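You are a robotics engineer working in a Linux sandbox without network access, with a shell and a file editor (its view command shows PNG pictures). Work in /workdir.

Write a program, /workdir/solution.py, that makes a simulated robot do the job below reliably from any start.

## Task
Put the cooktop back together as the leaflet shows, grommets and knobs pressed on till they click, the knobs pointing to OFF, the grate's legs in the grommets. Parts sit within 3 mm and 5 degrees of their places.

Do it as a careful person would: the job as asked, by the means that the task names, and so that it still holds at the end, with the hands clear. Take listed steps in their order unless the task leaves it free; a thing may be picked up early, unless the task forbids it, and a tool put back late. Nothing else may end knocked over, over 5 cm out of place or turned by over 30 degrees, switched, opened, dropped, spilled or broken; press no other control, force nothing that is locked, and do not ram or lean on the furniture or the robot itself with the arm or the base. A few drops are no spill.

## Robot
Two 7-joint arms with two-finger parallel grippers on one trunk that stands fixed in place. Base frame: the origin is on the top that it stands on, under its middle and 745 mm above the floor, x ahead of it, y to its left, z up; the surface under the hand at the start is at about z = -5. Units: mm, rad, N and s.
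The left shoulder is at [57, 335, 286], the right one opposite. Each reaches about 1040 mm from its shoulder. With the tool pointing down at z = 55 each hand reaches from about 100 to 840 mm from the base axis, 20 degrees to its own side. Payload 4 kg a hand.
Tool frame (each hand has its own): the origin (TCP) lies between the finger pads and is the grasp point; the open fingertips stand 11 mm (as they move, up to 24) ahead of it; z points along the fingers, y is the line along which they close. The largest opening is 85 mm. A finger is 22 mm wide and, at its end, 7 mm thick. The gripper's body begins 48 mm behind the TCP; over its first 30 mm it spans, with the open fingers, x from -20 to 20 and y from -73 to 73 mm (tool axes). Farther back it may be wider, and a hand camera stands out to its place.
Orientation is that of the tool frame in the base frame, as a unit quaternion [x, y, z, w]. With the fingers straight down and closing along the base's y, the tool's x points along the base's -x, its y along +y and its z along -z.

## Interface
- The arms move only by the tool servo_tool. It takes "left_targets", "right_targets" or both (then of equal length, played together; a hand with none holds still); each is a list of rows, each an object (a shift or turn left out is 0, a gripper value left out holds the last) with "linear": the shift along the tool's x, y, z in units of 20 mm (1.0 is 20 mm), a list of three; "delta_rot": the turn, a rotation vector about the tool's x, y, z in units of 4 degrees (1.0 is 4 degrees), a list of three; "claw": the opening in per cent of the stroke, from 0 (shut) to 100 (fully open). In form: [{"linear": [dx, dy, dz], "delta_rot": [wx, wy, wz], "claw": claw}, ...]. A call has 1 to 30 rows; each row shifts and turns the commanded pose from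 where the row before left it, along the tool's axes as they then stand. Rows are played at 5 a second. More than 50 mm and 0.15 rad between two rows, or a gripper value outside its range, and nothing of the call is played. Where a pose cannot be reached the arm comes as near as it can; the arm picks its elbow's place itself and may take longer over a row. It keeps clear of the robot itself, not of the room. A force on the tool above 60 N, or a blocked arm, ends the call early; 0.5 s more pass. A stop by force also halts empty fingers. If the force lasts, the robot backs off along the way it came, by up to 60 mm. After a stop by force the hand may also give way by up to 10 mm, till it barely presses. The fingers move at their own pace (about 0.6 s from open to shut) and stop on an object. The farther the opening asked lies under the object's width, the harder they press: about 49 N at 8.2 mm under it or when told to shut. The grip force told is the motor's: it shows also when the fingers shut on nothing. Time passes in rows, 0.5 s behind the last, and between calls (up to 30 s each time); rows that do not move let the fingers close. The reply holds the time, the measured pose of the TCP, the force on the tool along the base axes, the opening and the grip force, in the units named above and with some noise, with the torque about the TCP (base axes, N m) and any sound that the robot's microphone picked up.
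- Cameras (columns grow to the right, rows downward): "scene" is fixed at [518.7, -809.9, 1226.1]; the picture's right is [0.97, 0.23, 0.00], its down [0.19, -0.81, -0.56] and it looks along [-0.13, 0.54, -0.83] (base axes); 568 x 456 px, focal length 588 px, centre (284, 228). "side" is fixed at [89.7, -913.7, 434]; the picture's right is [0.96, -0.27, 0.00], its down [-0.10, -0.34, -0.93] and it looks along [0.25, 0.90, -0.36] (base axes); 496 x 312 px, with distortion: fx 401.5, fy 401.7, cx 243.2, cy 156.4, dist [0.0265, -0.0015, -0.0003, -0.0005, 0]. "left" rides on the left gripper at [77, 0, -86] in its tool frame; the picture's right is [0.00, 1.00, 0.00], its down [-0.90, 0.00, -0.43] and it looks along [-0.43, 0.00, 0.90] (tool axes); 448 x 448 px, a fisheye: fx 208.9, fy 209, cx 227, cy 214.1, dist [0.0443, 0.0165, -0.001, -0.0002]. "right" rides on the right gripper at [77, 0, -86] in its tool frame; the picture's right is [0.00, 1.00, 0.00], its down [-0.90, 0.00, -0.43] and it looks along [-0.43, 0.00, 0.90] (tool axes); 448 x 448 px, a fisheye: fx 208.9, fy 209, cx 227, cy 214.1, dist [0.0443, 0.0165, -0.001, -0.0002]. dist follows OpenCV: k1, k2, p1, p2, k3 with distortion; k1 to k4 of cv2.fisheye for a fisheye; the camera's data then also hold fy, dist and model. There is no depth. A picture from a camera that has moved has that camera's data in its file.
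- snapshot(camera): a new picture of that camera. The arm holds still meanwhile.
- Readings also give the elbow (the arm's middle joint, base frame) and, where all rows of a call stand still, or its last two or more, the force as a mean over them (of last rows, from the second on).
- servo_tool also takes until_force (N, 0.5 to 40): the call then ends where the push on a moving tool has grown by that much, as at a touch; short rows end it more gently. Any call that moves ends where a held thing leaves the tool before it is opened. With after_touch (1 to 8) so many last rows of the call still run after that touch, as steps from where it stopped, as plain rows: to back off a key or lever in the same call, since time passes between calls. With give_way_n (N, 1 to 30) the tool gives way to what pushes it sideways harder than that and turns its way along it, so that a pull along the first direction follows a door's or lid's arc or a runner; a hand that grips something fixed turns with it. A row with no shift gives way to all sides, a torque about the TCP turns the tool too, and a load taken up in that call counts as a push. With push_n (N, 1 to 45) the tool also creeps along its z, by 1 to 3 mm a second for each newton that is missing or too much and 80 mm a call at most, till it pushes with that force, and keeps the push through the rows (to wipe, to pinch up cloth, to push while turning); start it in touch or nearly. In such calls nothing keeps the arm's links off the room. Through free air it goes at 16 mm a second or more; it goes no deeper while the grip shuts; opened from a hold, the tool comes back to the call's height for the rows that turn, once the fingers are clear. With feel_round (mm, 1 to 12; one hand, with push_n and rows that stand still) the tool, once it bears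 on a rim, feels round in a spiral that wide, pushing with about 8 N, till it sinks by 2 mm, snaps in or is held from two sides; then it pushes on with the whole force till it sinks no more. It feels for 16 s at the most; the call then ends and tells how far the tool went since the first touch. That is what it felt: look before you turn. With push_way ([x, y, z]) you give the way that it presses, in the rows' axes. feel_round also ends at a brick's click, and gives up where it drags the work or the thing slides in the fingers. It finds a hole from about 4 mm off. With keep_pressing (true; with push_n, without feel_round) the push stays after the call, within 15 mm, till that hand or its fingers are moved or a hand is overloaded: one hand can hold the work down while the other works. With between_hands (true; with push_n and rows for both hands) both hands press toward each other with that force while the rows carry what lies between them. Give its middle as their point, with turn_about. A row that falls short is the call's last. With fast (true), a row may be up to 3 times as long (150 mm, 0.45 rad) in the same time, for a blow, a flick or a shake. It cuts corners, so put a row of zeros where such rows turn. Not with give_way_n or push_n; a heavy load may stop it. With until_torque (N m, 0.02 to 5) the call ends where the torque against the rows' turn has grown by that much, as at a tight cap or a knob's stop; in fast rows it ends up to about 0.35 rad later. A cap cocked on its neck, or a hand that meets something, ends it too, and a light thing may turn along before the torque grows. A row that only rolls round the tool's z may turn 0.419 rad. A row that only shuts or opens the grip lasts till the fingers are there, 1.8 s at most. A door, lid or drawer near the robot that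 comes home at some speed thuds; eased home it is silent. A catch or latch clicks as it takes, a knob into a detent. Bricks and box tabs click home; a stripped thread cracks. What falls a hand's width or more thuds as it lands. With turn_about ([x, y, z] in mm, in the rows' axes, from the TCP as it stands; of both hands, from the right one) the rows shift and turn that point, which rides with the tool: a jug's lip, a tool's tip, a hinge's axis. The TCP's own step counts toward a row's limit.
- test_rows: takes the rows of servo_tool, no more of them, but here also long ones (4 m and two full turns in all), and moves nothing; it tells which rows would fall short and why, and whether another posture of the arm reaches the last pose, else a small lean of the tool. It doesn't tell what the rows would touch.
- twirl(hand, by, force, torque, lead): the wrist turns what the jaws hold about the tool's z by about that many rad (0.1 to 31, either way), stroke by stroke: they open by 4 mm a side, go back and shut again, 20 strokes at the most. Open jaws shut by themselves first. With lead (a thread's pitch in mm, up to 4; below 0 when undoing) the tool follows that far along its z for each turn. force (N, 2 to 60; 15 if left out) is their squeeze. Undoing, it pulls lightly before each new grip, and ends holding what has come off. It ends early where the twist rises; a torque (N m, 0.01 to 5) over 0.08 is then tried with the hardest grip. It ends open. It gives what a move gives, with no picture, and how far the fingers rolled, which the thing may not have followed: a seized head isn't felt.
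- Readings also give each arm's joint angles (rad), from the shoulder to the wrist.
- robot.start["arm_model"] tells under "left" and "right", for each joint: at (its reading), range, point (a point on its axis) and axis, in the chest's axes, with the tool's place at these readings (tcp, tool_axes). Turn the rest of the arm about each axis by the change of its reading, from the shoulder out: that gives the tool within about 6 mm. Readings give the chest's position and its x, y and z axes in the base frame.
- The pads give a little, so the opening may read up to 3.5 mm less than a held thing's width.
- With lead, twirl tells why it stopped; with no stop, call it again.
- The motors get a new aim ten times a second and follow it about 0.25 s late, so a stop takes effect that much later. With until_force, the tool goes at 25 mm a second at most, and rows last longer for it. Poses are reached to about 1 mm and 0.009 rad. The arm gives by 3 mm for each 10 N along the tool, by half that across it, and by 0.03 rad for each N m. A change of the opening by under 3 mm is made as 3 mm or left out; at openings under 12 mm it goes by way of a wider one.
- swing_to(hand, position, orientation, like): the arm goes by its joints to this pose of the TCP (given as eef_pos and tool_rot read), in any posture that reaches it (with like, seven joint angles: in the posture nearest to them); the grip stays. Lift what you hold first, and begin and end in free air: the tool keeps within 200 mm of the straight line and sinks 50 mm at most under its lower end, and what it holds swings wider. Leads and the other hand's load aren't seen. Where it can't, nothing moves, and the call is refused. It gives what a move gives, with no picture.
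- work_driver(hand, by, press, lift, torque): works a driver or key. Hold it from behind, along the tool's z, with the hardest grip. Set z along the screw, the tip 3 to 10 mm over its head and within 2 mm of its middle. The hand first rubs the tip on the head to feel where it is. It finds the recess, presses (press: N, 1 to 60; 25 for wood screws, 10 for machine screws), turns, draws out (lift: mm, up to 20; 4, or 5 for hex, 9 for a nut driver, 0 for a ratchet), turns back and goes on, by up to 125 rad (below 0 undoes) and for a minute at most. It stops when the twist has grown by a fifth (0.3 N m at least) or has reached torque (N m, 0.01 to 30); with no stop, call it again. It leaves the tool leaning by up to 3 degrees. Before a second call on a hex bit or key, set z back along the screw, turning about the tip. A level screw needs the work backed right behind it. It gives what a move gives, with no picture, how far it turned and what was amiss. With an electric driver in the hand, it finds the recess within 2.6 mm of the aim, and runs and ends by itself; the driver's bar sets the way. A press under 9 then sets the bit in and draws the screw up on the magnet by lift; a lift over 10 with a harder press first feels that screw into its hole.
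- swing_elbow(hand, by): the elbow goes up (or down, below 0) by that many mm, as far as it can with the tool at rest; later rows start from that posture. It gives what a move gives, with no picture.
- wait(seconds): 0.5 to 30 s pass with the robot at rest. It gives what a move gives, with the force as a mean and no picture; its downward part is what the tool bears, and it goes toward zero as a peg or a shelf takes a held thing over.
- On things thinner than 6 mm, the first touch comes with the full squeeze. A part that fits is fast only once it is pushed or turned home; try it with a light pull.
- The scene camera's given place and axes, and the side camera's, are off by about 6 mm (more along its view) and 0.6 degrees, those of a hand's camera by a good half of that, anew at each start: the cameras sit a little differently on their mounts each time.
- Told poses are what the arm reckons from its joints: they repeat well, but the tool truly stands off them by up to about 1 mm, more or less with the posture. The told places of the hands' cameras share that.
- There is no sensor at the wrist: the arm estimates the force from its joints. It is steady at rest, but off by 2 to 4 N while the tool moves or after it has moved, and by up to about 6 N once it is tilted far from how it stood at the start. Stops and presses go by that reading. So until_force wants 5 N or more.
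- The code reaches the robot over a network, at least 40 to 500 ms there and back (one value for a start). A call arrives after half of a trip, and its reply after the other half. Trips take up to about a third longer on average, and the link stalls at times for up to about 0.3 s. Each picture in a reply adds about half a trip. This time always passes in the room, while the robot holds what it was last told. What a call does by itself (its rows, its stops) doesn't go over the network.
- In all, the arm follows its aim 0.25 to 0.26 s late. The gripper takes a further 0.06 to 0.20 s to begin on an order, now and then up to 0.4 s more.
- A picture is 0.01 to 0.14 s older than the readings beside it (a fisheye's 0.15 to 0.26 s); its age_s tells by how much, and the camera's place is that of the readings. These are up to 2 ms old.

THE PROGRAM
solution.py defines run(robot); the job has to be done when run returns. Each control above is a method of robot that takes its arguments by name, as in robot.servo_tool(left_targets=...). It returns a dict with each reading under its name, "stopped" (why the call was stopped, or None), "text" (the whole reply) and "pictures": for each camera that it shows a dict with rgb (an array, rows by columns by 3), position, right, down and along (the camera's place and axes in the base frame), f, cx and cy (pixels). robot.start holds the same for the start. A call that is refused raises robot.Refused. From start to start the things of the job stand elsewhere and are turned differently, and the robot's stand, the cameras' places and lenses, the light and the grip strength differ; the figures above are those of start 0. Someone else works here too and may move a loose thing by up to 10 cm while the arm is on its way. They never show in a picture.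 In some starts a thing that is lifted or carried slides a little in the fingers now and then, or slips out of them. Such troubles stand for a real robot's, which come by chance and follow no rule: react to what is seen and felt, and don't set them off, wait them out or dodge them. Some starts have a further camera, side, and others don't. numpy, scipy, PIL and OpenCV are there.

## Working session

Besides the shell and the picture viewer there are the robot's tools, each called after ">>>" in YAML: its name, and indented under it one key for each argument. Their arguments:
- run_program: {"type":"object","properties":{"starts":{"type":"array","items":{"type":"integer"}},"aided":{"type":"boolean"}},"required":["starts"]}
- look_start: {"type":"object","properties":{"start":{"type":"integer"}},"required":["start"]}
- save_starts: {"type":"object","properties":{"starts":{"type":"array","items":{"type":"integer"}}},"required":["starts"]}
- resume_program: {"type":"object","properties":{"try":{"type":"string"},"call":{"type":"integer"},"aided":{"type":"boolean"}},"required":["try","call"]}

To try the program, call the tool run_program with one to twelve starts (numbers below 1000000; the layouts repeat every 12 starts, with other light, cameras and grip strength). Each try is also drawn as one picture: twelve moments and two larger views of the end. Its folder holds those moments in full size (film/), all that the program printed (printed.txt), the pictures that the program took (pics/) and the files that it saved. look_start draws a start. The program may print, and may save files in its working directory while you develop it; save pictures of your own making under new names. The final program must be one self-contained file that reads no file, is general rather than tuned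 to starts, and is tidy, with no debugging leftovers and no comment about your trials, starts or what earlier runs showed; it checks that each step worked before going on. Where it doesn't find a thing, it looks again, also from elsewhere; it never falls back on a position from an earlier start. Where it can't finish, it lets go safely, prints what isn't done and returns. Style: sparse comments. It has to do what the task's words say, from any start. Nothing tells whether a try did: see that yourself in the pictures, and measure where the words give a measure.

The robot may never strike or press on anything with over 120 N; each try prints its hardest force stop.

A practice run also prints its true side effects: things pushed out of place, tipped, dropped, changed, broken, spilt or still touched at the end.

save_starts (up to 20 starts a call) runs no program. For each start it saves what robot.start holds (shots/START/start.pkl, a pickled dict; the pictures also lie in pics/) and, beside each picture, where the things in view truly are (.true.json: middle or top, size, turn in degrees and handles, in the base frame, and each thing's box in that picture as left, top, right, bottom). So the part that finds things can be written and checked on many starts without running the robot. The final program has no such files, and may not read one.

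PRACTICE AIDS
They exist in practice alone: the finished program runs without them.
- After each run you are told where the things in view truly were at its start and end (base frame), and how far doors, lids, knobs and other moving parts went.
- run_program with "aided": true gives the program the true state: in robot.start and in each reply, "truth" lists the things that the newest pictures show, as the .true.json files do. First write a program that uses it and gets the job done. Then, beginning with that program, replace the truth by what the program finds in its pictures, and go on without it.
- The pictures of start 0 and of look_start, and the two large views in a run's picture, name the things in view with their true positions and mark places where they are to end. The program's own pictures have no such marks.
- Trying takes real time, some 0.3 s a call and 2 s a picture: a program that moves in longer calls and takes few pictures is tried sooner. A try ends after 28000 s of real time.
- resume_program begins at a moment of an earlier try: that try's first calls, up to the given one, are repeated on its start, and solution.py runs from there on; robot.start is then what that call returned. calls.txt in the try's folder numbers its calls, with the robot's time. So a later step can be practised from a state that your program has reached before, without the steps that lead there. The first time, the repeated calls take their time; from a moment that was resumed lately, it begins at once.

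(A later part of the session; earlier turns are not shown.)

```bash
cd /workdir && ls && ls runs | tail -20 && wc -l src/*.py && cat build.sh && cat dev/rec.py
```

```text
__pycache__
build.sh
dev
pics
runs
shots
solution.py
src
start0
view
010_start1
010_start10
010_start2
010_start23
010_start3
010_start4
010_start5
010_start6
010_start7
010_start8
010_start9
012_start12
013_start0
013_start1
013_start2
013_start3
013_start4
013_start6
013_start7
013_start8
  176 src/aa_geometry.py
   35 src/ab_hand.py
  147 src/b_parts.py
  157 src/c_vision.py
  224 src/d_finding.py
  136 src/e_arm.py
  141 src/f_mover.py
  292 src/g_job.py
 1308 total
#!/bin/sh
# build.sh [final]
cd /workdir
if [ "$1" = final ]; then cat src/*.py | grep -v '  # dev$' > solution.py; else cat src/*.py $2 dev/rec.py > solution.py; fi
python -m py_compile solution.py && wc -l solution.py


# ---- development only
import sys, time, pickle, traceback
_NAMES={'grate grommet':GROMMET,'drip ring':RING,'large burner crown':LARGE_CROWN,'small burner crown':SMALL_CROWN,'large burner cap':LARGE_CAP,'small burner cap':SMALL_CAP,'gas knob':KNOB,'pan grate':GRATE}
_S={'truth':[],'clock':0,'n':0,'lines':[],'job':None}
np.set_printoptions(precision=1,suppress=True,linewidth=200)
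_print=print
def print(*a):
    _log('!!',*a); _S.setdefault('said',[]).append(' '.join(map(str,a)))
def _log(*a): _S['lines'].append(f"{_S['n']:4d} {_S['clock']:5.0f} "+' '.join(map(str,a)))
def _err(kind,pose,axes=np.eye(3)):
    m=apply(pose,kind.height/2*Z); T=[t for t in _S['truth'] or [] if _NAMES.get(t['name']) is kind]
    if not T: return ''
    t=min(T,key=lambda t:norm(m-t['centre']))
    s=f"true{(t['centre']-m)@axes} tilt {t['tilt']}/{tilt_of(pose)/DEG:.0f}"
    if kind.turns<3: s+=f" yaw {(t['yaw']-np.arctan2(pose[1,0],pose[0,0])/DEG+180/kind.turns)%(360/kind.turns)-180/kind.turns:.1f}"
    return s
def note(w,**k):
    o=[w];a=k.get('arm');p=k.get('part');f=k.get('found')
    if w=='candidate':
        if k['score']<.45: return
        o+=[p.kind.name,p.middle,'tilt %.0f'%(tilt_of(p.pose)/DEG),'%.2f'%k['score'],'TAKEN' if k['taken'] else '']
    elif w=='furniture': o+=[k['corner'][:2,3]]+[(x.pose[:2,3],'%.2f'%x.score) for x in(k['leaflet'],k['block']) if x]
    elif w=='explored': _S['job']=j=k['job']; o+=[a.mount*[1,1,1,573,573,573,1,1] for a in j.arms]+[apply(j.scene.hob,(0,-25,-45)),[x.name for x in j.scene.missing()]]
    elif w=='plan':
        q=k['plan'];yl=lambda P:'yaw %.0f lean %.0f'%(np.arctan2(-P[0,1],P[1,1])/DEG,np.arcsin(P[2,0])/DEG)
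        o=['=====',q.part.kind.name,q.part.middle,q.arm.side,yl(q.part.pose@q.grip.pose),'->',yl(q.goal@q.grip.pose),'open',q.opening,'cost %.1f'%q.cost]
    elif w=='hob': d=f.pose@inv(k['scene'].hob); o+=['%.2f/%.2f'%(f.score,f.seen),np.round(apply(d,k['seat'][:3,3])-k['seat'][:3,3],2).tolist(),'%.2f'%(turn_of(d)[2]/DEG)]
    else:
        if a: o+=[f'w {a.opening} g {a.grip_force} F{a.force}',a.sounds,str(a.stopped or '')[:30]]
        if 'height' in k: o+=['h %.1f'%k['height']]
        P=a.pose@k['held'] if 'held' in k else p.pose if p else None; ax=a.pose[:3,:3] if 'held' in k else np.eye(3)
        if f: o+=['fit %.2f/%.2f'%(f.score,f.seen),(apply(f.pose,p.kind.height/2*Z)-apply(P,p.kind.height/2*Z))@ax,turn_of(f.pose@inv(P))@ax/DEG]
        if p: o+=[_err(p.kind,f.pose if w=='confirm' else P,ax)]
        o+=[f'{x}={v}' for x,v in k.items() if x not in('arm','part','found','held','height')]
    _log(*o)
_run = run
def run(robot):
    class Rec:
        def __init__(s): s.start=robot.start; s.Refused=robot.Refused; s.last=robot.start; s.log=[]
        def __getattr__(s,n):
            def f(**k):
                _S['n']+=1
                r=getattr(robot,n)(**k)
                if r.get('truth'): _S['truth']=r['truth']
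                if n=='snapshot': s.log.append((k['camera'],r['pictures'][k['camera']],{**{a:b for a,b in s.last.items() if a not in('pictures','truth')},'n':_S['n']},r.get('truth')))
                elif 'clock' in r:
                    s.last=r; _S['clock']=r['clock']
                    if r.get('heard') or (r.get('stopped') and 'until_force' not in k): _log('  >>',n,r.get('heard'),r.get('stopped'))
                return r
            return f
    r=Rec(); t0=time.time()
    try: _run(r)
    finally:
        pickle.dump((robot.start,r.log),open('rec.pkl','wb')); open('log.txt','w').write('\n'.join(_S['lines'])+'\n')
        _print('; '.join(x[:90] for x in _S.get('said',[]))[-500:], 'cpu %.0f real %.0f'%(time.process_time(),time.time()-t0))
```

```bash
cd /workdir && cat src/aa_geometry.py src/ab_hand.py src/b_parts.py
```

```text
"""Reassembles a two-burner gas cooktop with two arms. Units: mm, rad, N."""
import heapq
import itertools
from collections import Counter
from dataclasses import dataclass

import cv2
import numpy as np
from numpy.linalg import inv, norm
from scipy.spatial.transform import Rotation

PI = np.pi
DEG = PI / 180
X, Y, Z = np.eye(3)


# ---------------------------------------------------------------- geometry

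def unit(v):
    return v / (norm(v, axis=-1, keepdims=True) + 1e-12)


def frame(place=(0, 0, 0), turn=(0, 0, 0)):
    pose = np.eye(4)
    pose[:3, :3] = cv2.Rodrigues(np.array(turn, float))[0]
    pose[:3, 3] = place
    return pose


def frame_from(place, y, z):
    pose = frame(place)
    pose[:3, :3] = np.column_stack([np.cross(y, z), y, z])
    return pose


def apply(pose, points):
    return np.asarray(points, float) @ pose[:3, :3].T + pose[:3, 3]


def turn_of(pose):
    return Rotation.from_matrix(pose[:3, :3]).as_rotvec()


def tilt_of(pose):
    return np.arccos(np.clip(pose[2, 2], -1, 1))


def raised(pose, by):
    return frame(by * Z) @ pose


def gap(a, b):
    return norm(a[:3, 3] - b[:3, 3])


def circle(count):
    return np.arange(count) * 2 * PI / count


def pointing_down(place, yaw, lean=0.0):
    return frame(place, yaw * Z) @ frame(turn=(PI - lean) * Y)


class Solid:
    """A union of boxes and cylinders."""

    def __init__(self, poses=(), halves=(), rounds=()):
        self.poses = np.reshape(poses, (-1, 4, 4))
        self.halves = np.reshape(halves, (-1, 3)).astype(float)
        self.rounds = np.array(rounds, bool)

    def __add__(self, other):
        return Solid(np.r_[self.poses, other.poses], np.r_[self.halves, other.halves],
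                     np.r_[self.rounds, other.rounds])

    def at(self, pose):
        return Solid(pose @ self.poses, self.halves, self.rounds)

    def grown(self, by):
        return Solid(self.poses, self.halves + by, self.rounds)

    def clearance(self, balls, enough=40.0):
        """Least distance to balls given as rows of x, y, z, radius."""
        offsets = balls[:, :3] - self.poses[:, None, :3, 3]
        bounds = norm(self.halves, axis=1)[:, None] + balls[:, 3] + enough
        k, n = np.nonzero(np.einsum('kni,kni->kn', offsets, offsets) < bounds ** 2)
        local = np.abs(np.einsum('kji,kj->ki', self.poses[k, :3, :3], offsets[k, n]))
        rounds = self.rounds[k]
        local[rounds, 0] = np.hypot(local[rounds, 0], local[rounds, 1])
        local[rounds, 1] = 0
        out = local - self.halves[k]
        distance = norm(np.maximum(out, 0), axis=1) + np.minimum(out.max(1), 0)
        return (distance - balls[n, 3]).min(initial=enough)

    def covers(self, eye, points, in_front=False):
        """Which of the sight lines from the eye through the points meet the solid."""
        rays = unit(points - eye)
        middles = self.poses[:, :3, 3] - eye
        reach = (middles ** 2).sum(1) - (self.halves ** 2).sum(1)
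        k, n = np.nonzero((middles @ rays.T) ** 2 > reach[:, None])
        o = np.einsum('kji,kj->ki', self.poses[:, :3, :3], -middles)[k]
        v = np.einsum('kji,kj->ki', self.poses[k, :3, :3], rays[n]) + 1e-12
        half = (self.halves[k] + 0.005) * np.sign(v)
        enter, leave = ((-half - o) / v).max(1), ((half - o) / v).min(1)
        a, b = (v[:, :2] ** 2).sum(1), (o * v)[:, :2].sum(1)
        root = np.sqrt(np.maximum(b * b - a * ((o[:, :2] ** 2).sum(1) - half[:, 0] ** 2), 0))
        enter = np.where(self.rounds[k], np.maximum(enter, (-b - root) / a), enter)
        leave = np.where(self.rounds[k], np.minimum(leave, (-b + root) / a), leave)
        met = (enter < leave) & (leave > 0)
        if in_front:
            met &= enter < norm(points[n] - eye, axis=1)
        return np.bincount(n[met], minlength=len(points)) > 0

    def edges(self, pitch, eye=np.zeros(3)):
        """Points and tangents on all edges, and on the flanks of cylinders as the eye sees them."""
        points, tangents = [], []
        for pose, half, is_round in zip(self.poses, self.halves, self.rounds):
            if is_round:
                a = circle(int(max(12, 2 * PI * half[0] / pitch)))
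                for z in {-half[2], half[2]}:
                    points.append(apply(pose, np.c_[np.cos(a), np.sin(a), 0 * a] * half + z * Z))
                    tangents.append(np.c_[-np.sin(a), np.cos(a), 0 * a] @ pose[:3, :3].T)
                e = (eye - pose[:3, 3]) @ pose[:3, :3]
                spread = np.arccos(min(1, half[0] / (np.hypot(e[0], e[1]) + 1e-9)))
                flanks = np.arctan2(e[1], e[0]) + np.array([-spread, spread])
                lines = [(half * (np.cos(f), np.sin(f), 0), 2) for f in flanks]
            else:
                lines = [(half * np.roll((0, s, t), i), i) for i in range(3)
                         for s in (-1, 1) for t in (-1, 1)]
            for middle, i in lines:
                count = int(round(2 * half[i] / pitch))
                steps = ((np.arange(count) + 0.5) * 2 / max(count, 1) - 1) * half[i]
                points.append(apply(pose, middle) + steps[:, None] * pose[:3, i])
                tangents.append(np.tile(pose[:3, i], (count, 1)))
        return np.vstack(points), np.vstack(tangents)

    def lowest(self):
        return self.edges(3)[0][:, 2].min()

    def outline(self, eye, pitch):
        """Points on the silhouette and their outward directions."""
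        points, tangents = self.edges(pitch, eye)
        out = unit(np.cross(points - eye, tangents))
        probes = np.vstack([points + out * s for s in (0.12, -0.12, 2.0, -2.0)])
        ahead, behind, far_ahead, far_behind = self.covers(eye, probes).reshape(4, -1)
        keep = (behind & ~ahead & ~far_ahead) | (ahead & ~behind & ~far_behind)
        return points[keep], np.where(ahead[:, None], -out, out)[keep]


def union(solids):
    return sum(solids, Solid())


def box(middle, size, turn=(0, 0, 0)):
    return Solid(frame(middle, turn), np.divide(size, 2), [False])


def drum(radius, low, high, at=(0, 0)):
    return Solid(frame((*at, (low + high) / 2)), (radius, radius, (high - low) / 2), [True])


def rod(a, b, radius):
    a, b = np.array(a, float), np.array(b, float)
    axis = unit(b - a)
    across = unit(np.cross(axis, np.eye(3)[np.abs(axis).argmin()]))
    return Solid(frame_from((a + b) / 2, across, axis), (radius, radius, norm(b - a) / 2), [True])


def as_balls(points, radius):
    return np.c_[points, np.full(len(points), radius)]


def balls_at(pose, balls):
    return np.c_[apply(pose, balls[:, :3]), balls[:, 3]]


# ---------------------------------------------------------------- the hand

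CAMERA = np.array([77.0, 0.0, -86.0])
FULL_OPENING = 85.0


def fingertip(opening):
    """How far the fingertips stand ahead of the TCP."""
    return np.sqrt(57.15 ** 2 - (opening / 2 - 4.9) ** 2) - 33.2


def finger_shape(opening):
    """What the hand hides from its own camera, in the tool frame."""
    tip, y = fingertip(opening), opening / 2
    shape = box((0, 0, -68), (44, 150, 40))
    for s in (-1, 1):
        shape += box((0, s * (y + 3.3), tip - 20), (22, 7, 40))
        shape += box((0, s * (y + 7), tip - 28), (22, 13, 43))
        shape += box((0, s * (y + 14), tip - 58), (38, 34, 38))
        shape += box((0, s * (y / 2 + 28), tip / 2 - 58), (38, 58, 28))
    return shape


def hand_balls(opening):
    """Balls that enclose the fingers, the gripper, its cameras and the wrist."""
    tip, y = fingertip(opening), opening / 2
    side = [(x, y + 3.3, tip - 3.2, 3.5) for x in (-8, 0, 8)]
    side += [(x, y + 6.3, tip - back, 8) for x in (-5, 5) for back in (13, 23, 33, 43)]
    side += [(x, y + 14, tip - 54, 17) for x in (-7, 7)]
    side += [(0, y / 2 + 36, -50, 22), (0, 57, -72, 25), (0, 20, -70, 29), (56, 24, -163, 40)]
    middle = [(82, 0, -100, 31), (55, 0, -113, 20), (0, 0, -309, 62)]
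    middle += [(0, 0, z, 52) for z in (-112, -155, -200, -250)]
    return np.vstack([side, np.multiply(side, (1, -1, 1, 1)), middle])


# ---------------------------------------------------------------- the cooktop and its parts
# The cooktop's frame lies on its plate between the burners, with y away from the knobs.
# A part's frame lies under its middle, with z up as it is mounted.

PLATE_HEIGHT = 45.0
CORNERS = [(x, y) for y in (72.5, -72.5) for x in (-155, 155)]
BURNERS = [(-85, 0), (85, 0)]
SPINDLES = [(-85, -112.7), (85, -112.7)]
OFF_MARKS = np.array([(-85, -88, 0), (85, -88, 0)])
WELLS = union(drum(55, 0, 0, at) for at in BURNERS)
OPENINGS = WELLS + union(drum(5.25, 0, 0, at) for at in CORNERS)
HOB_CASE = box((0, -25, -PLATE_HEIGHT / 2), (360, 235, PLATE_HEIGHT))
HOB = (HOB_CASE + union(drum(15, 0, 11, at) for at in BURNERS)
       + union(drum(3, 0, 13, at) for at in SPINDLES))

# The leaflet's frame lies in the middle of its lower edge, with x toward the wall.
LEAFLET_SLOPE = frame(turn=-54 * DEG * Y)
LEAFLET_FOOT = box((20, 0, 0), (40, 420, 0))
LEAFLET_SHEET = box((164, 0, 0), (328, 420, 0)).at(LEAFLET_SLOPE)
LEAFLET = box((164, 0, -80), (328, 420, 160)).at(LEAFLET_SLOPE)
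BLOCK = box((0, 0, 6.5), (175, 40, 13))
BLOCK_LOOKS = [(box((0, 0, 13), (175, 40, 0)), 'bright'),
               (union(drum(5, 13, 13, (x, 0)) for x in (-67.5, -22.5, 22.5, 67.5)), 'dark')]

# The table's frame lies at its far right corner, between the wall and a counter.
TABLE_CORNER = box((-350, 600, 0), (700, 1200, 0))
TABLE = box((0, 0, -50), (4000, 4000, 100))
OFF_TABLE = (box((290, 600, 0), (600, 3000, 20)) + box((-500, -280, 0), (1400, 600, 20))
             + box((-1090, 600, 0), (600, 3000, 20)))
WALL_AND_COUNTER = box((100, 600, 500), (200, 3000, 1600)) + box((-500, -320, 0), (1400, 600, 350))
NOT_YET_SEEN = box((0, 0, 0), (3000, 3000, 560)) + box((750, 0, 500), (200, 3000, 1600))
WORK_MIDDLE, WORK_SIZE = (400, 130), (960, 1620)

BAR_HEIGHT = 42.0
POINTER = box((0, 8.6, 27.2), (3.5, 14.6, 0))


def grate_shape():
    bars = [((0, -72.5), (0, 72.5)), ((-62, 0), (62, 0))]
    for s in (-1, 1):
        bars += [((-155, 72.5 * s), (155, 72.5 * s)), ((155 * s, -72.5), (155 * s, 72.5)),
                 ((155 * s, 0), (108 * s, 0))]
        bars += [((x, 72.5 * s), (x, 23 * s)) for x, _ in BURNERS]
    return (union(rod((*a, BAR_HEIGHT), (*b, BAR_HEIGHT), 3) for a, b in bars)
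            + union(drum(3, 0, 44, at) for at in CORNERS))


@dataclass(eq=False)
class Grip:
    pose: np.ndarray  # of the tool, in the part's frame
    width: float
    cost: float


def grips(width, tip, lowest, yaws=circle(24), aside=0.0, along=(0,), cost=0.0, most_lean=60):
    """Grips with the fingertips at a height, or higher where a corner would sink below lowest."""
    found = []
    for yaw, x, degrees in itertools.product(yaws, along, range(-most_lean, most_lean + 1, 15)):
        lean = degrees * DEG
        height = max(tip, lowest + 11 * abs(np.sin(lean)))
        for off in (0, -4 * np.sign(lean)) if abs(degrees) > 15 else (0, -5, 5):
            tips = pointing_down((x + 5 * np.sin(lean) + off, aside, height), 0, lean)
            found.append(Grip(frame(turn=yaw * Z) @ tips @ frame(-fingertip(width) * Z), width,
                              cost + abs(lean) + 2 * lean ** 2 + 0.15 * abs(off)))
    return found


@dataclass(eq=False)
class Kind:
    name: str
    shape: Solid
    radius: float
    height: float
    entry: float          # how far above its seat it first meets its counterpart
    grips: list
    tilts: tuple = (0, 180)  # in which it can rest, in degrees
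    turns: int = 24       # how many ways round it fits
    shiny: bool = False   # its sides mirror their surroundings, so only its marks show
    clicks: bool = False
    squeeze: float = 0.0  # the opening asked for while holding it

    marks: tuple = ()

    def looks(self, pose=np.eye(4)):
        """The layers of (shape, tone) by which it is seen."""
        if pose[2, 2] < 0.3:
            return [(self.shape, 'grey' if self.shiny else 'dark')]
        return self.marks if self.shiny else [(self.shape, 'dark'), *self.marks]

    def resting(self, place, yaw=0.0, tilt=0.0):
        """Its pose with the middle over a place on which it rests."""
        pose = frame(turn=yaw * Z) @ frame(turn=tilt * DEG * X) @ frame(-self.height / 2 * Z)
        return raised(frame(place) @ pose, -self.shape.at(pose).lowest())


def crown(name, radius, stem):
    return Kind(name, drum(stem, 0, 11) + drum(radius, 11, 26), radius, 26, 12,
                grips(2 * radius, 13, 8), tilts=(0, 36, 180), shiny=True,
                marks=((drum(radius + 0.3, 26, 26), 'grey'), (drum(radius - 4.2, 25, 25), 'dark')))


def cap(name, radius):
    shape = drum(radius - 8, 0, 6) + drum(radius, 6, 12) + drum(0.7 * radius, 12, 13.5)
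    return Kind(name, shape, radius, 14, 6, grips(2 * radius, 4, 1.5))


GROMMET = Kind('grommet', drum(4.6, 0, 7) + drum(9, 7, 18), 9, 18, 7, grips(18, 9, 4.5),
               tilts=(0, 92, 180), clicks=True, squeeze=13.5)
RING = Kind('drip ring', drum(42, 0, 8) + drum(53.3, 8, 19), 53, 20, 21,
            grips(2.5, 11.5, 10.5, aside=51, most_lean=30)
            + grips(2.5, 11.5, 10.5, aside=-51, most_lean=30),
            marks=((drum(16.7, 0.5, 0.5), 'bright'),))
LARGE_CROWN, SMALL_CROWN = crown('large crown', 27, 9.7), crown('small crown', 20, 7.5)
LARGE_CAP, SMALL_CAP = cap('large cap', 29), cap('small cap', 22)
GRATE = Kind('grate', grate_shape(), 175, 45, 9,
             grips(6, 31, 24, circle(4), along=(-19, 19), most_lean=45), tilts=(0,), turns=2)
KNOB = Kind('knob', drum(17, 0, 7) + drum(16.2, 7, 14) + box((0, 0, 20.5), (12, 31, 13)), 17, 27,
            12, grips(12, 15.5, 15, (PI / 2, -PI / 2), most_lean=45) + grips(34, 4, 2, cost=2.0),
            tilts=(0, 110, 180), turns=1, clicks=True, marks=((POINTER, 'bright'),))

# The leaflet's steps in their order: each part and its seat on the cooktop.
STEPS = ([(GROMMET, (*at, -7)) for at in CORNERS]
         + [(RING, (*at, -9.5)) for at in BURNERS]
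         + [(LARGE_CROWN, (*BURNERS[0], -1)), (SMALL_CROWN, (*BURNERS[1], -1))]
         + [(LARGE_CAP, (*BURNERS[0], 19)), (SMALL_CAP, (*BURNERS[1], 19))]
         + [(GRATE, (0, 0, 2))]
         + [(KNOB, (*at, 1)) for at in SPINDLES])


@dataclass(eq=False)
class Part:
    kind: Kind
    pose: np.ndarray

    @property
    def solid(self):
        return self.kind.shape.at(self.pose)

    @property
    def middle(self):
        return apply(self.pose, self.kind.height / 2 * Z)


class Setback(Exception):
    """A step did not work this time."""
```

```bash
cd /workdir && cat src/g_job.py
```

```text
# ---------------------------------------------------------------- the job

ATTEMPTS = 8
HIGH_LOOK, LOW_LOOK, HOVER = 85.0, 24.0, 24.0


@dataclass
class Transfer:
    arm: Arm
    part: Part
    grip: Grip
    opening: float
    goal: np.ndarray  # the part's pose at the end
    cost: float


def load_balls(kind, held):
    return as_balls(kind.shape.at(held).edges(12)[0], 1)


class Job(Mover):

    def __init__(self, robot):
        super().__init__(robot)
        self.hand = None

    # Looking around

    def survey(self, arm, shift=0.0):
        views, middle = [], self.scene.hob[1, 3]
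        spots = [(450, 160), (450, 390), (450, 620), (190, 620), (190, 390), (190, 130)]
        for x, aside in spots:
            if aside < 500 or arm.sign > 0:
                spot = np.array([x + shift, middle + arm.sign * aside + shift, 0])
                views += self.look_from(arm, spot + 420 * Z, spot)
        return views

    def calibrate(self, arm, views):
        hob = self.scene.hob[:3, 3]
        for i, yaw in enumerate(circle(4) + 0.4):
            eye = hob + frame(turn=yaw * Z)[:3, :3] @ (70 * (-1) ** i, 0, 210 + 40 * (i % 2))
            views += self.look_from(arm, eye, hob, yaw + np.linspace(-0.6, 0.6, 7))
        return calibrate([view for view in views if view.mount is arm.mount
                          and norm((view.eye - hob)[:2]) < 330], self.scene.hob)

    def explore(self):
        views = [self.view(arm, self.robot.start['pictures'][arm.side]) for arm in self.arms]
        hob = find_hob(views)
        for arm in self.arms:
            arm.shift(max(0, 335 - arm.pose[2, 3]) * Z, 30)
            views.append(self.look(arm))
        hob = find_hob(views) if hob is None else hob
        if hob is None:
            raise Setback('no cooktop stands within reach')
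        self.scene = scene = Scene(hob)
        for arm in self.arms[::-1]:
            views += self.survey(arm)
        scene.hob = fit([(OPENINGS, 'dark')], hob, views, LEVEL).pose
        scene.find_furniture(views)
        first, second = (self.calibrate(arm, views) for arm in self.arms)
        scene.hob = frame((second[:3, 3] - first[:3, 3]) / 2) @ first
        scene.find_furniture(views)
        scene.find_parts(views, scene.level)
        note('explored', job=self)  # dev

    def look_around(self, place, height=230.0, spread=90.0):
        """Views of a place from three sides."""
        views, start = [], np.random.uniform(0, 2 * PI)
        for arm in sorted(self.arms, key=lambda a: abs(place[1] - a.shoulder[1]) + 400 * self.rests(a)):
            for angle in circle(3) + start:
                eye = place + (spread * np.cos(angle), spread * np.sin(angle), height)
                eye[0] = np.clip(eye[0], 140, 600)
                views += self.look_from(arm, eye, place)
            if len(views) > 1:
                break
        return views

    def search(self, places):
        """Looks for the missing parts: first near these places, then everywhere."""
        scene = self.scene
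        for place in places:
            if scene.missing():
                place = np.r_[place[:2], scene.level]
                views = self.look_around(place, 270)
                scene.forget_moved(views)
                scene.find_parts(views, scene.level, place, (600, 600))
        for shift in (-40, 30):
            if scene.missing():
                views = [view for arm in sorted(self.arms, key=self.rests)
                         for view in self.survey(arm, shift)]
                scene.forget_moved(views)
                scene.find_parts(views, scene.level)

    # Planning

    def plan(self, arm, part, goals):
        """The best way for an arm to bring a part to one of these poses, if there is any."""
        def crowded(pose, opening, groups):
            balls = balls_at(pose, hand_balls(opening))
            balls = np.vstack([balls + (0, 0, lift, 0) for lift in (0, 20, 45, HIGH_LOOK)])
            return sum(crowding(solid.clearance(balls, 2 * wanted), wanted) for solid, wanted in groups)

        def reachable(poses):
            return np.maximum(*(self.reach(arm, raised(poses, lift))[1] for lift in (0, HIGH_LOOK)))

        def placing(pose, width):
            key = (width, *np.round(pose[:3].ravel(), 2))
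            if key not in known:
                known[key] = np.mean([crowded(raised(pose, 3.5), width + more, at_goal)
                                      for more in (0, 9)])
            return known[key]

        scene, kind, known, best = self.scene, part.kind, {}, None
        fixed = [(self.surroundings(arm), 20), (scene.table(), 1)]
        at_part, at_goal = (fixed + [(scene.things(part), wanted)] for wanted in (5, 1))
        taking = reachable(part.pose @ [grip.pose for grip in kind.grips])
        taking += [grip.cost + 0.4 * self.rests(arm) for grip in kind.grips]
        for i in np.argsort(taking):
            grip = kind.grips[i]
            if taking[i] >= (best.cost if best else np.inf):
                break
            cost, opening = min((taking[i] + extra + crowded(part.pose @ grip.pose, opening, at_part),
                                 opening) for opening, extra
                                in ((grip.width + 16, 0), (grip.width + 7, 0.5)))
            if cost >= (best.cost if best else np.inf):
                continue
            costs = cost + reachable(goals @ grip.pose)
            for k in np.argsort(costs):
                if costs[k] >= (best.cost if best else np.inf):
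                    break
                total = costs[k] + placing(goals[k] @ grip.pose, grip.width)
                if total < (best.cost if best else np.inf):
                    best = Transfer(arm, part, grip, opening, goals[k], total)
        return best

    def best_transfer(self, parts, goals):
        plans = [self.plan(arm, part, goals) for part in parts for arm in self.arms]
        best = min(filter(None, plans), key=lambda plan: plan.cost, default=None)
        if not best:
            raise Setback('the hands cannot get at it')
        note('plan', plan=best)  # dev
        return best

    # Taking

    def confirm(self, part, views):
        """Updates a part's place from fresh views; searches anew if anything has been moved."""
        gone = self.scene.forget_moved(views)
        if gone:
            self.search([other.middle for other in gone])
            raise Setback(f'a {gone[0].kind.name} had been moved')
        found = self.scene.refit(part, views)
        note('confirm', part=part, found=found)  # dev
        if found.score < 0.6:
            if self.scene.settle(part, self.look_around(part.middle)) < 0.5:
                self.scene.loose.remove(part)
            raise Setback('it did not lie as expected')
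        part.pose = found.pose

    def take(self, plan):
        """Picks up the part and returns its pose in the tool frame."""
        arm, part, grip = plan.arm, plan.part, plan.grip
        arm.set_opening(plan.opening)
        self.go(arm, raised(part.pose @ grip.pose, HIGH_LOOK))
        self.confirm(part, [self.look(arm)])
        arm.slide(raised(part.pose @ grip.pose, LOW_LOOK), 12)
        self.confirm(part, [self.look(arm)])
        goal = part.pose @ grip.pose
        arm.slide(raised(goal, LOW_LOOK))
        arm.centre_on(goal, fingertip(grip.width) * Z, 0.6)
        arm.shift((goal[2, 3] - arm.aim[2, 3]) * Z, 3, until_force=10)
        if gap(arm.pose, goal) > 2.5:
            self.failed.append((arm, arm.posture))
            raise Setback('the hand did not get down to it')
        error = (goal[:3, 3] - arm.pose[:3, 3]) @ goal[:3, :3]
        held = frame(error * (1, 0, 1)) @ inv(grip.pose)
        arm.set_opening(part.kind.squeeze)
        note('gripped', arm=arm, part=part, held=held)  # dev
        if not self.holds(arm, plan):
            raise Setback('the fingers did not close on it')
        self.scene.loose.remove(part)
        arm.shift(10 * Z, 4)
        arm.shift(50 * Z, 10)
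        return self.check_hold(plan, held, self.look(arm))

    def holds(self, arm, plan):
        width = plan.grip.width
        return max(width - 5, plan.part.kind.squeeze + 0.5) < arm.opening < width + 3 or (
            plan.part.kind.squeeze and arm.grip_force > 2.5)

    def check_hold(self, plan, held, view):
        arm, kind = plan.arm, plan.part.kind
        if not self.holds(arm, plan):
            raise Setback('it slipped out of the fingers')
        pivot = arm.pose @ frame((fingertip(plan.grip.width) - 4) * Z)
        freedom = np.array([2, 1, 1, 0.03, 0.05, 0.03] if kind.radius > 40 else [2, 0.1, 0.1, 1e-6, 1e-6, 1e-6])
        found = fit(kind.looks(), arm.pose @ held, [view], freedom, (5, 3, 2, 2), pivot=pivot)
        note('held', arm=arm, part=plan.part, held=held, found=found)  # dev
        return inv(arm.pose) @ found.pose if kind.radius > 40 and found.score > 0.6 else held

    # Mounting

    def locate_hob(self, view, seat, clutter):
        scene = self.scene
        grommets = union(part.solid for part in scene.mounted if part.kind is GROMMET)
        clutter += union(part.solid for part in scene.mounted if part.kind is not GROMMET)
        found = fit([(OPENINGS + grommets.at(inv(scene.hob)), 'dark')], scene.hob, [view],
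                    np.array([2, 2, 0.2, 1e-6, 1e-6, 0.002]), (4, 3, 2, 2), clutter.grown(1.5), seat)
        note('hob', found=found, scene=scene, seat=seat)  # dev
        if found.score > 0.5:
            for part in scene.mounted:
                part.pose = found.pose @ inv(scene.hob) @ part.pose
            scene.hob = found.pose

    def insert(self, plan, held):
        arm, part, scene = plan.arm, plan.part, self.scene
        kind, seat = part.kind, inv(scene.hob) @ plan.goal

        def height():
            return (arm.pose @ held)[2, 3] - (scene.hob @ seat)[2, 3]

        self.go(arm, raised(plan.goal @ inv(held), kind.entry + HOVER), load_balls(kind, held))
        view = self.look(arm)
        held = self.check_hold(plan, held, view)
        self.locate_hob(view, plan.goal, kind.shape.at(arm.pose @ held))
        goal = scene.hob @ seat @ inv(held)
        arm.slide(raised(goal, kind.entry + 4), 8)
        arm.centre_on(goal, held[:3, 3], 0.35)
        arm.sounds = ''
        arm.shift(-(height() + 3) * Z, 1.5, until_force=7)
        note('touch', arm=arm, part=part, held=held, height=height())  # dev
        if height() > (6 if kind is RING else 3.5):
            arm.push_down(12, feel_round=4)
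            note('felt', arm=arm, part=part, held=held, height=height())  # dev
        if kind is KNOB:
            arm.push_down(45, rows=10)
            note('pushed', arm=arm, part=part, held=held, height=height())  # dev
        arm.set_opening(plan.grip.width + 9)
        arm.shift(HOVER * Z, 6)
        part.pose = scene.hob @ seat
        scene.mounted.append(part)
        if kind.clicks and 'snap' not in arm.sounds:
            self.press(arm, part)
        arm.shift(40 * Z, 12)
        found = fit([(shape, 'any') for shape, _ in kind.looks()], part.pose, [self.look(arm)],
                    FLAT, (2, 2))
        note('mounted', arm=arm, part=part, found=found)  # dev

    def press(self, arm, part):
        top = apply(part.pose, (part.kind.height + fingertip(0)) * Z)
        poses = np.array([pointing_down(top, yaw) for yaw in circle(24)])
        obstacles = self.surroundings(arm)
        costs = self.reach(arm, poses)[1]
        costs += [crowding(obstacles.clearance(balls_at(pose, hand_balls(0))), 20) for pose in poses]
        goal = raised(poses[costs.argmin()], part.kind.entry + 10)
        arm.set_opening(0)
        self.go(arm, goal)
        arm.shift(-(part.kind.entry + 13) * Z, 1.5, until_force=7)
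        for force in (25, 45):
            if 'snap' not in arm.sounds:
                arm.push_down(force, rows=10)
                note('pressed', arm=arm, part=part, height=arm.pose[2, 3] - top[2])  # dev
        arm.shift(HOVER * Z, 6)

    def mount(self, kind, place):
        scene = self.scene
        if not any(part.kind is kind for part in scene.loose):
            self.search([])
        goals = np.array([scene.hob @ frame(place, yaw * Z) for yaw in circle(kind.turns)])
        plan = self.best_transfer([part for part in scene.loose if part.kind is kind], goals)
        try:
            self.insert(plan, self.take(plan))
        except Setback:
            if plan.arm.pose[2, 3] < 150:
                plan.arm.set_opening(plan.opening)
                plan.arm.shift(40 * Z, 10)
            self.search([plan.arm.pose[:3, 3]])
            raise


def run(robot):
    job = Job(robot)
    job.explore()
    for kind, place in STEPS:
        for _ in range(4):
            try:
                job.mount(kind, place)
                break
            except Setback as setback:
                print(f'Trying the {kind.name} again: {setback}')
    for arm in job.arms:
        job.park(arm)
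```

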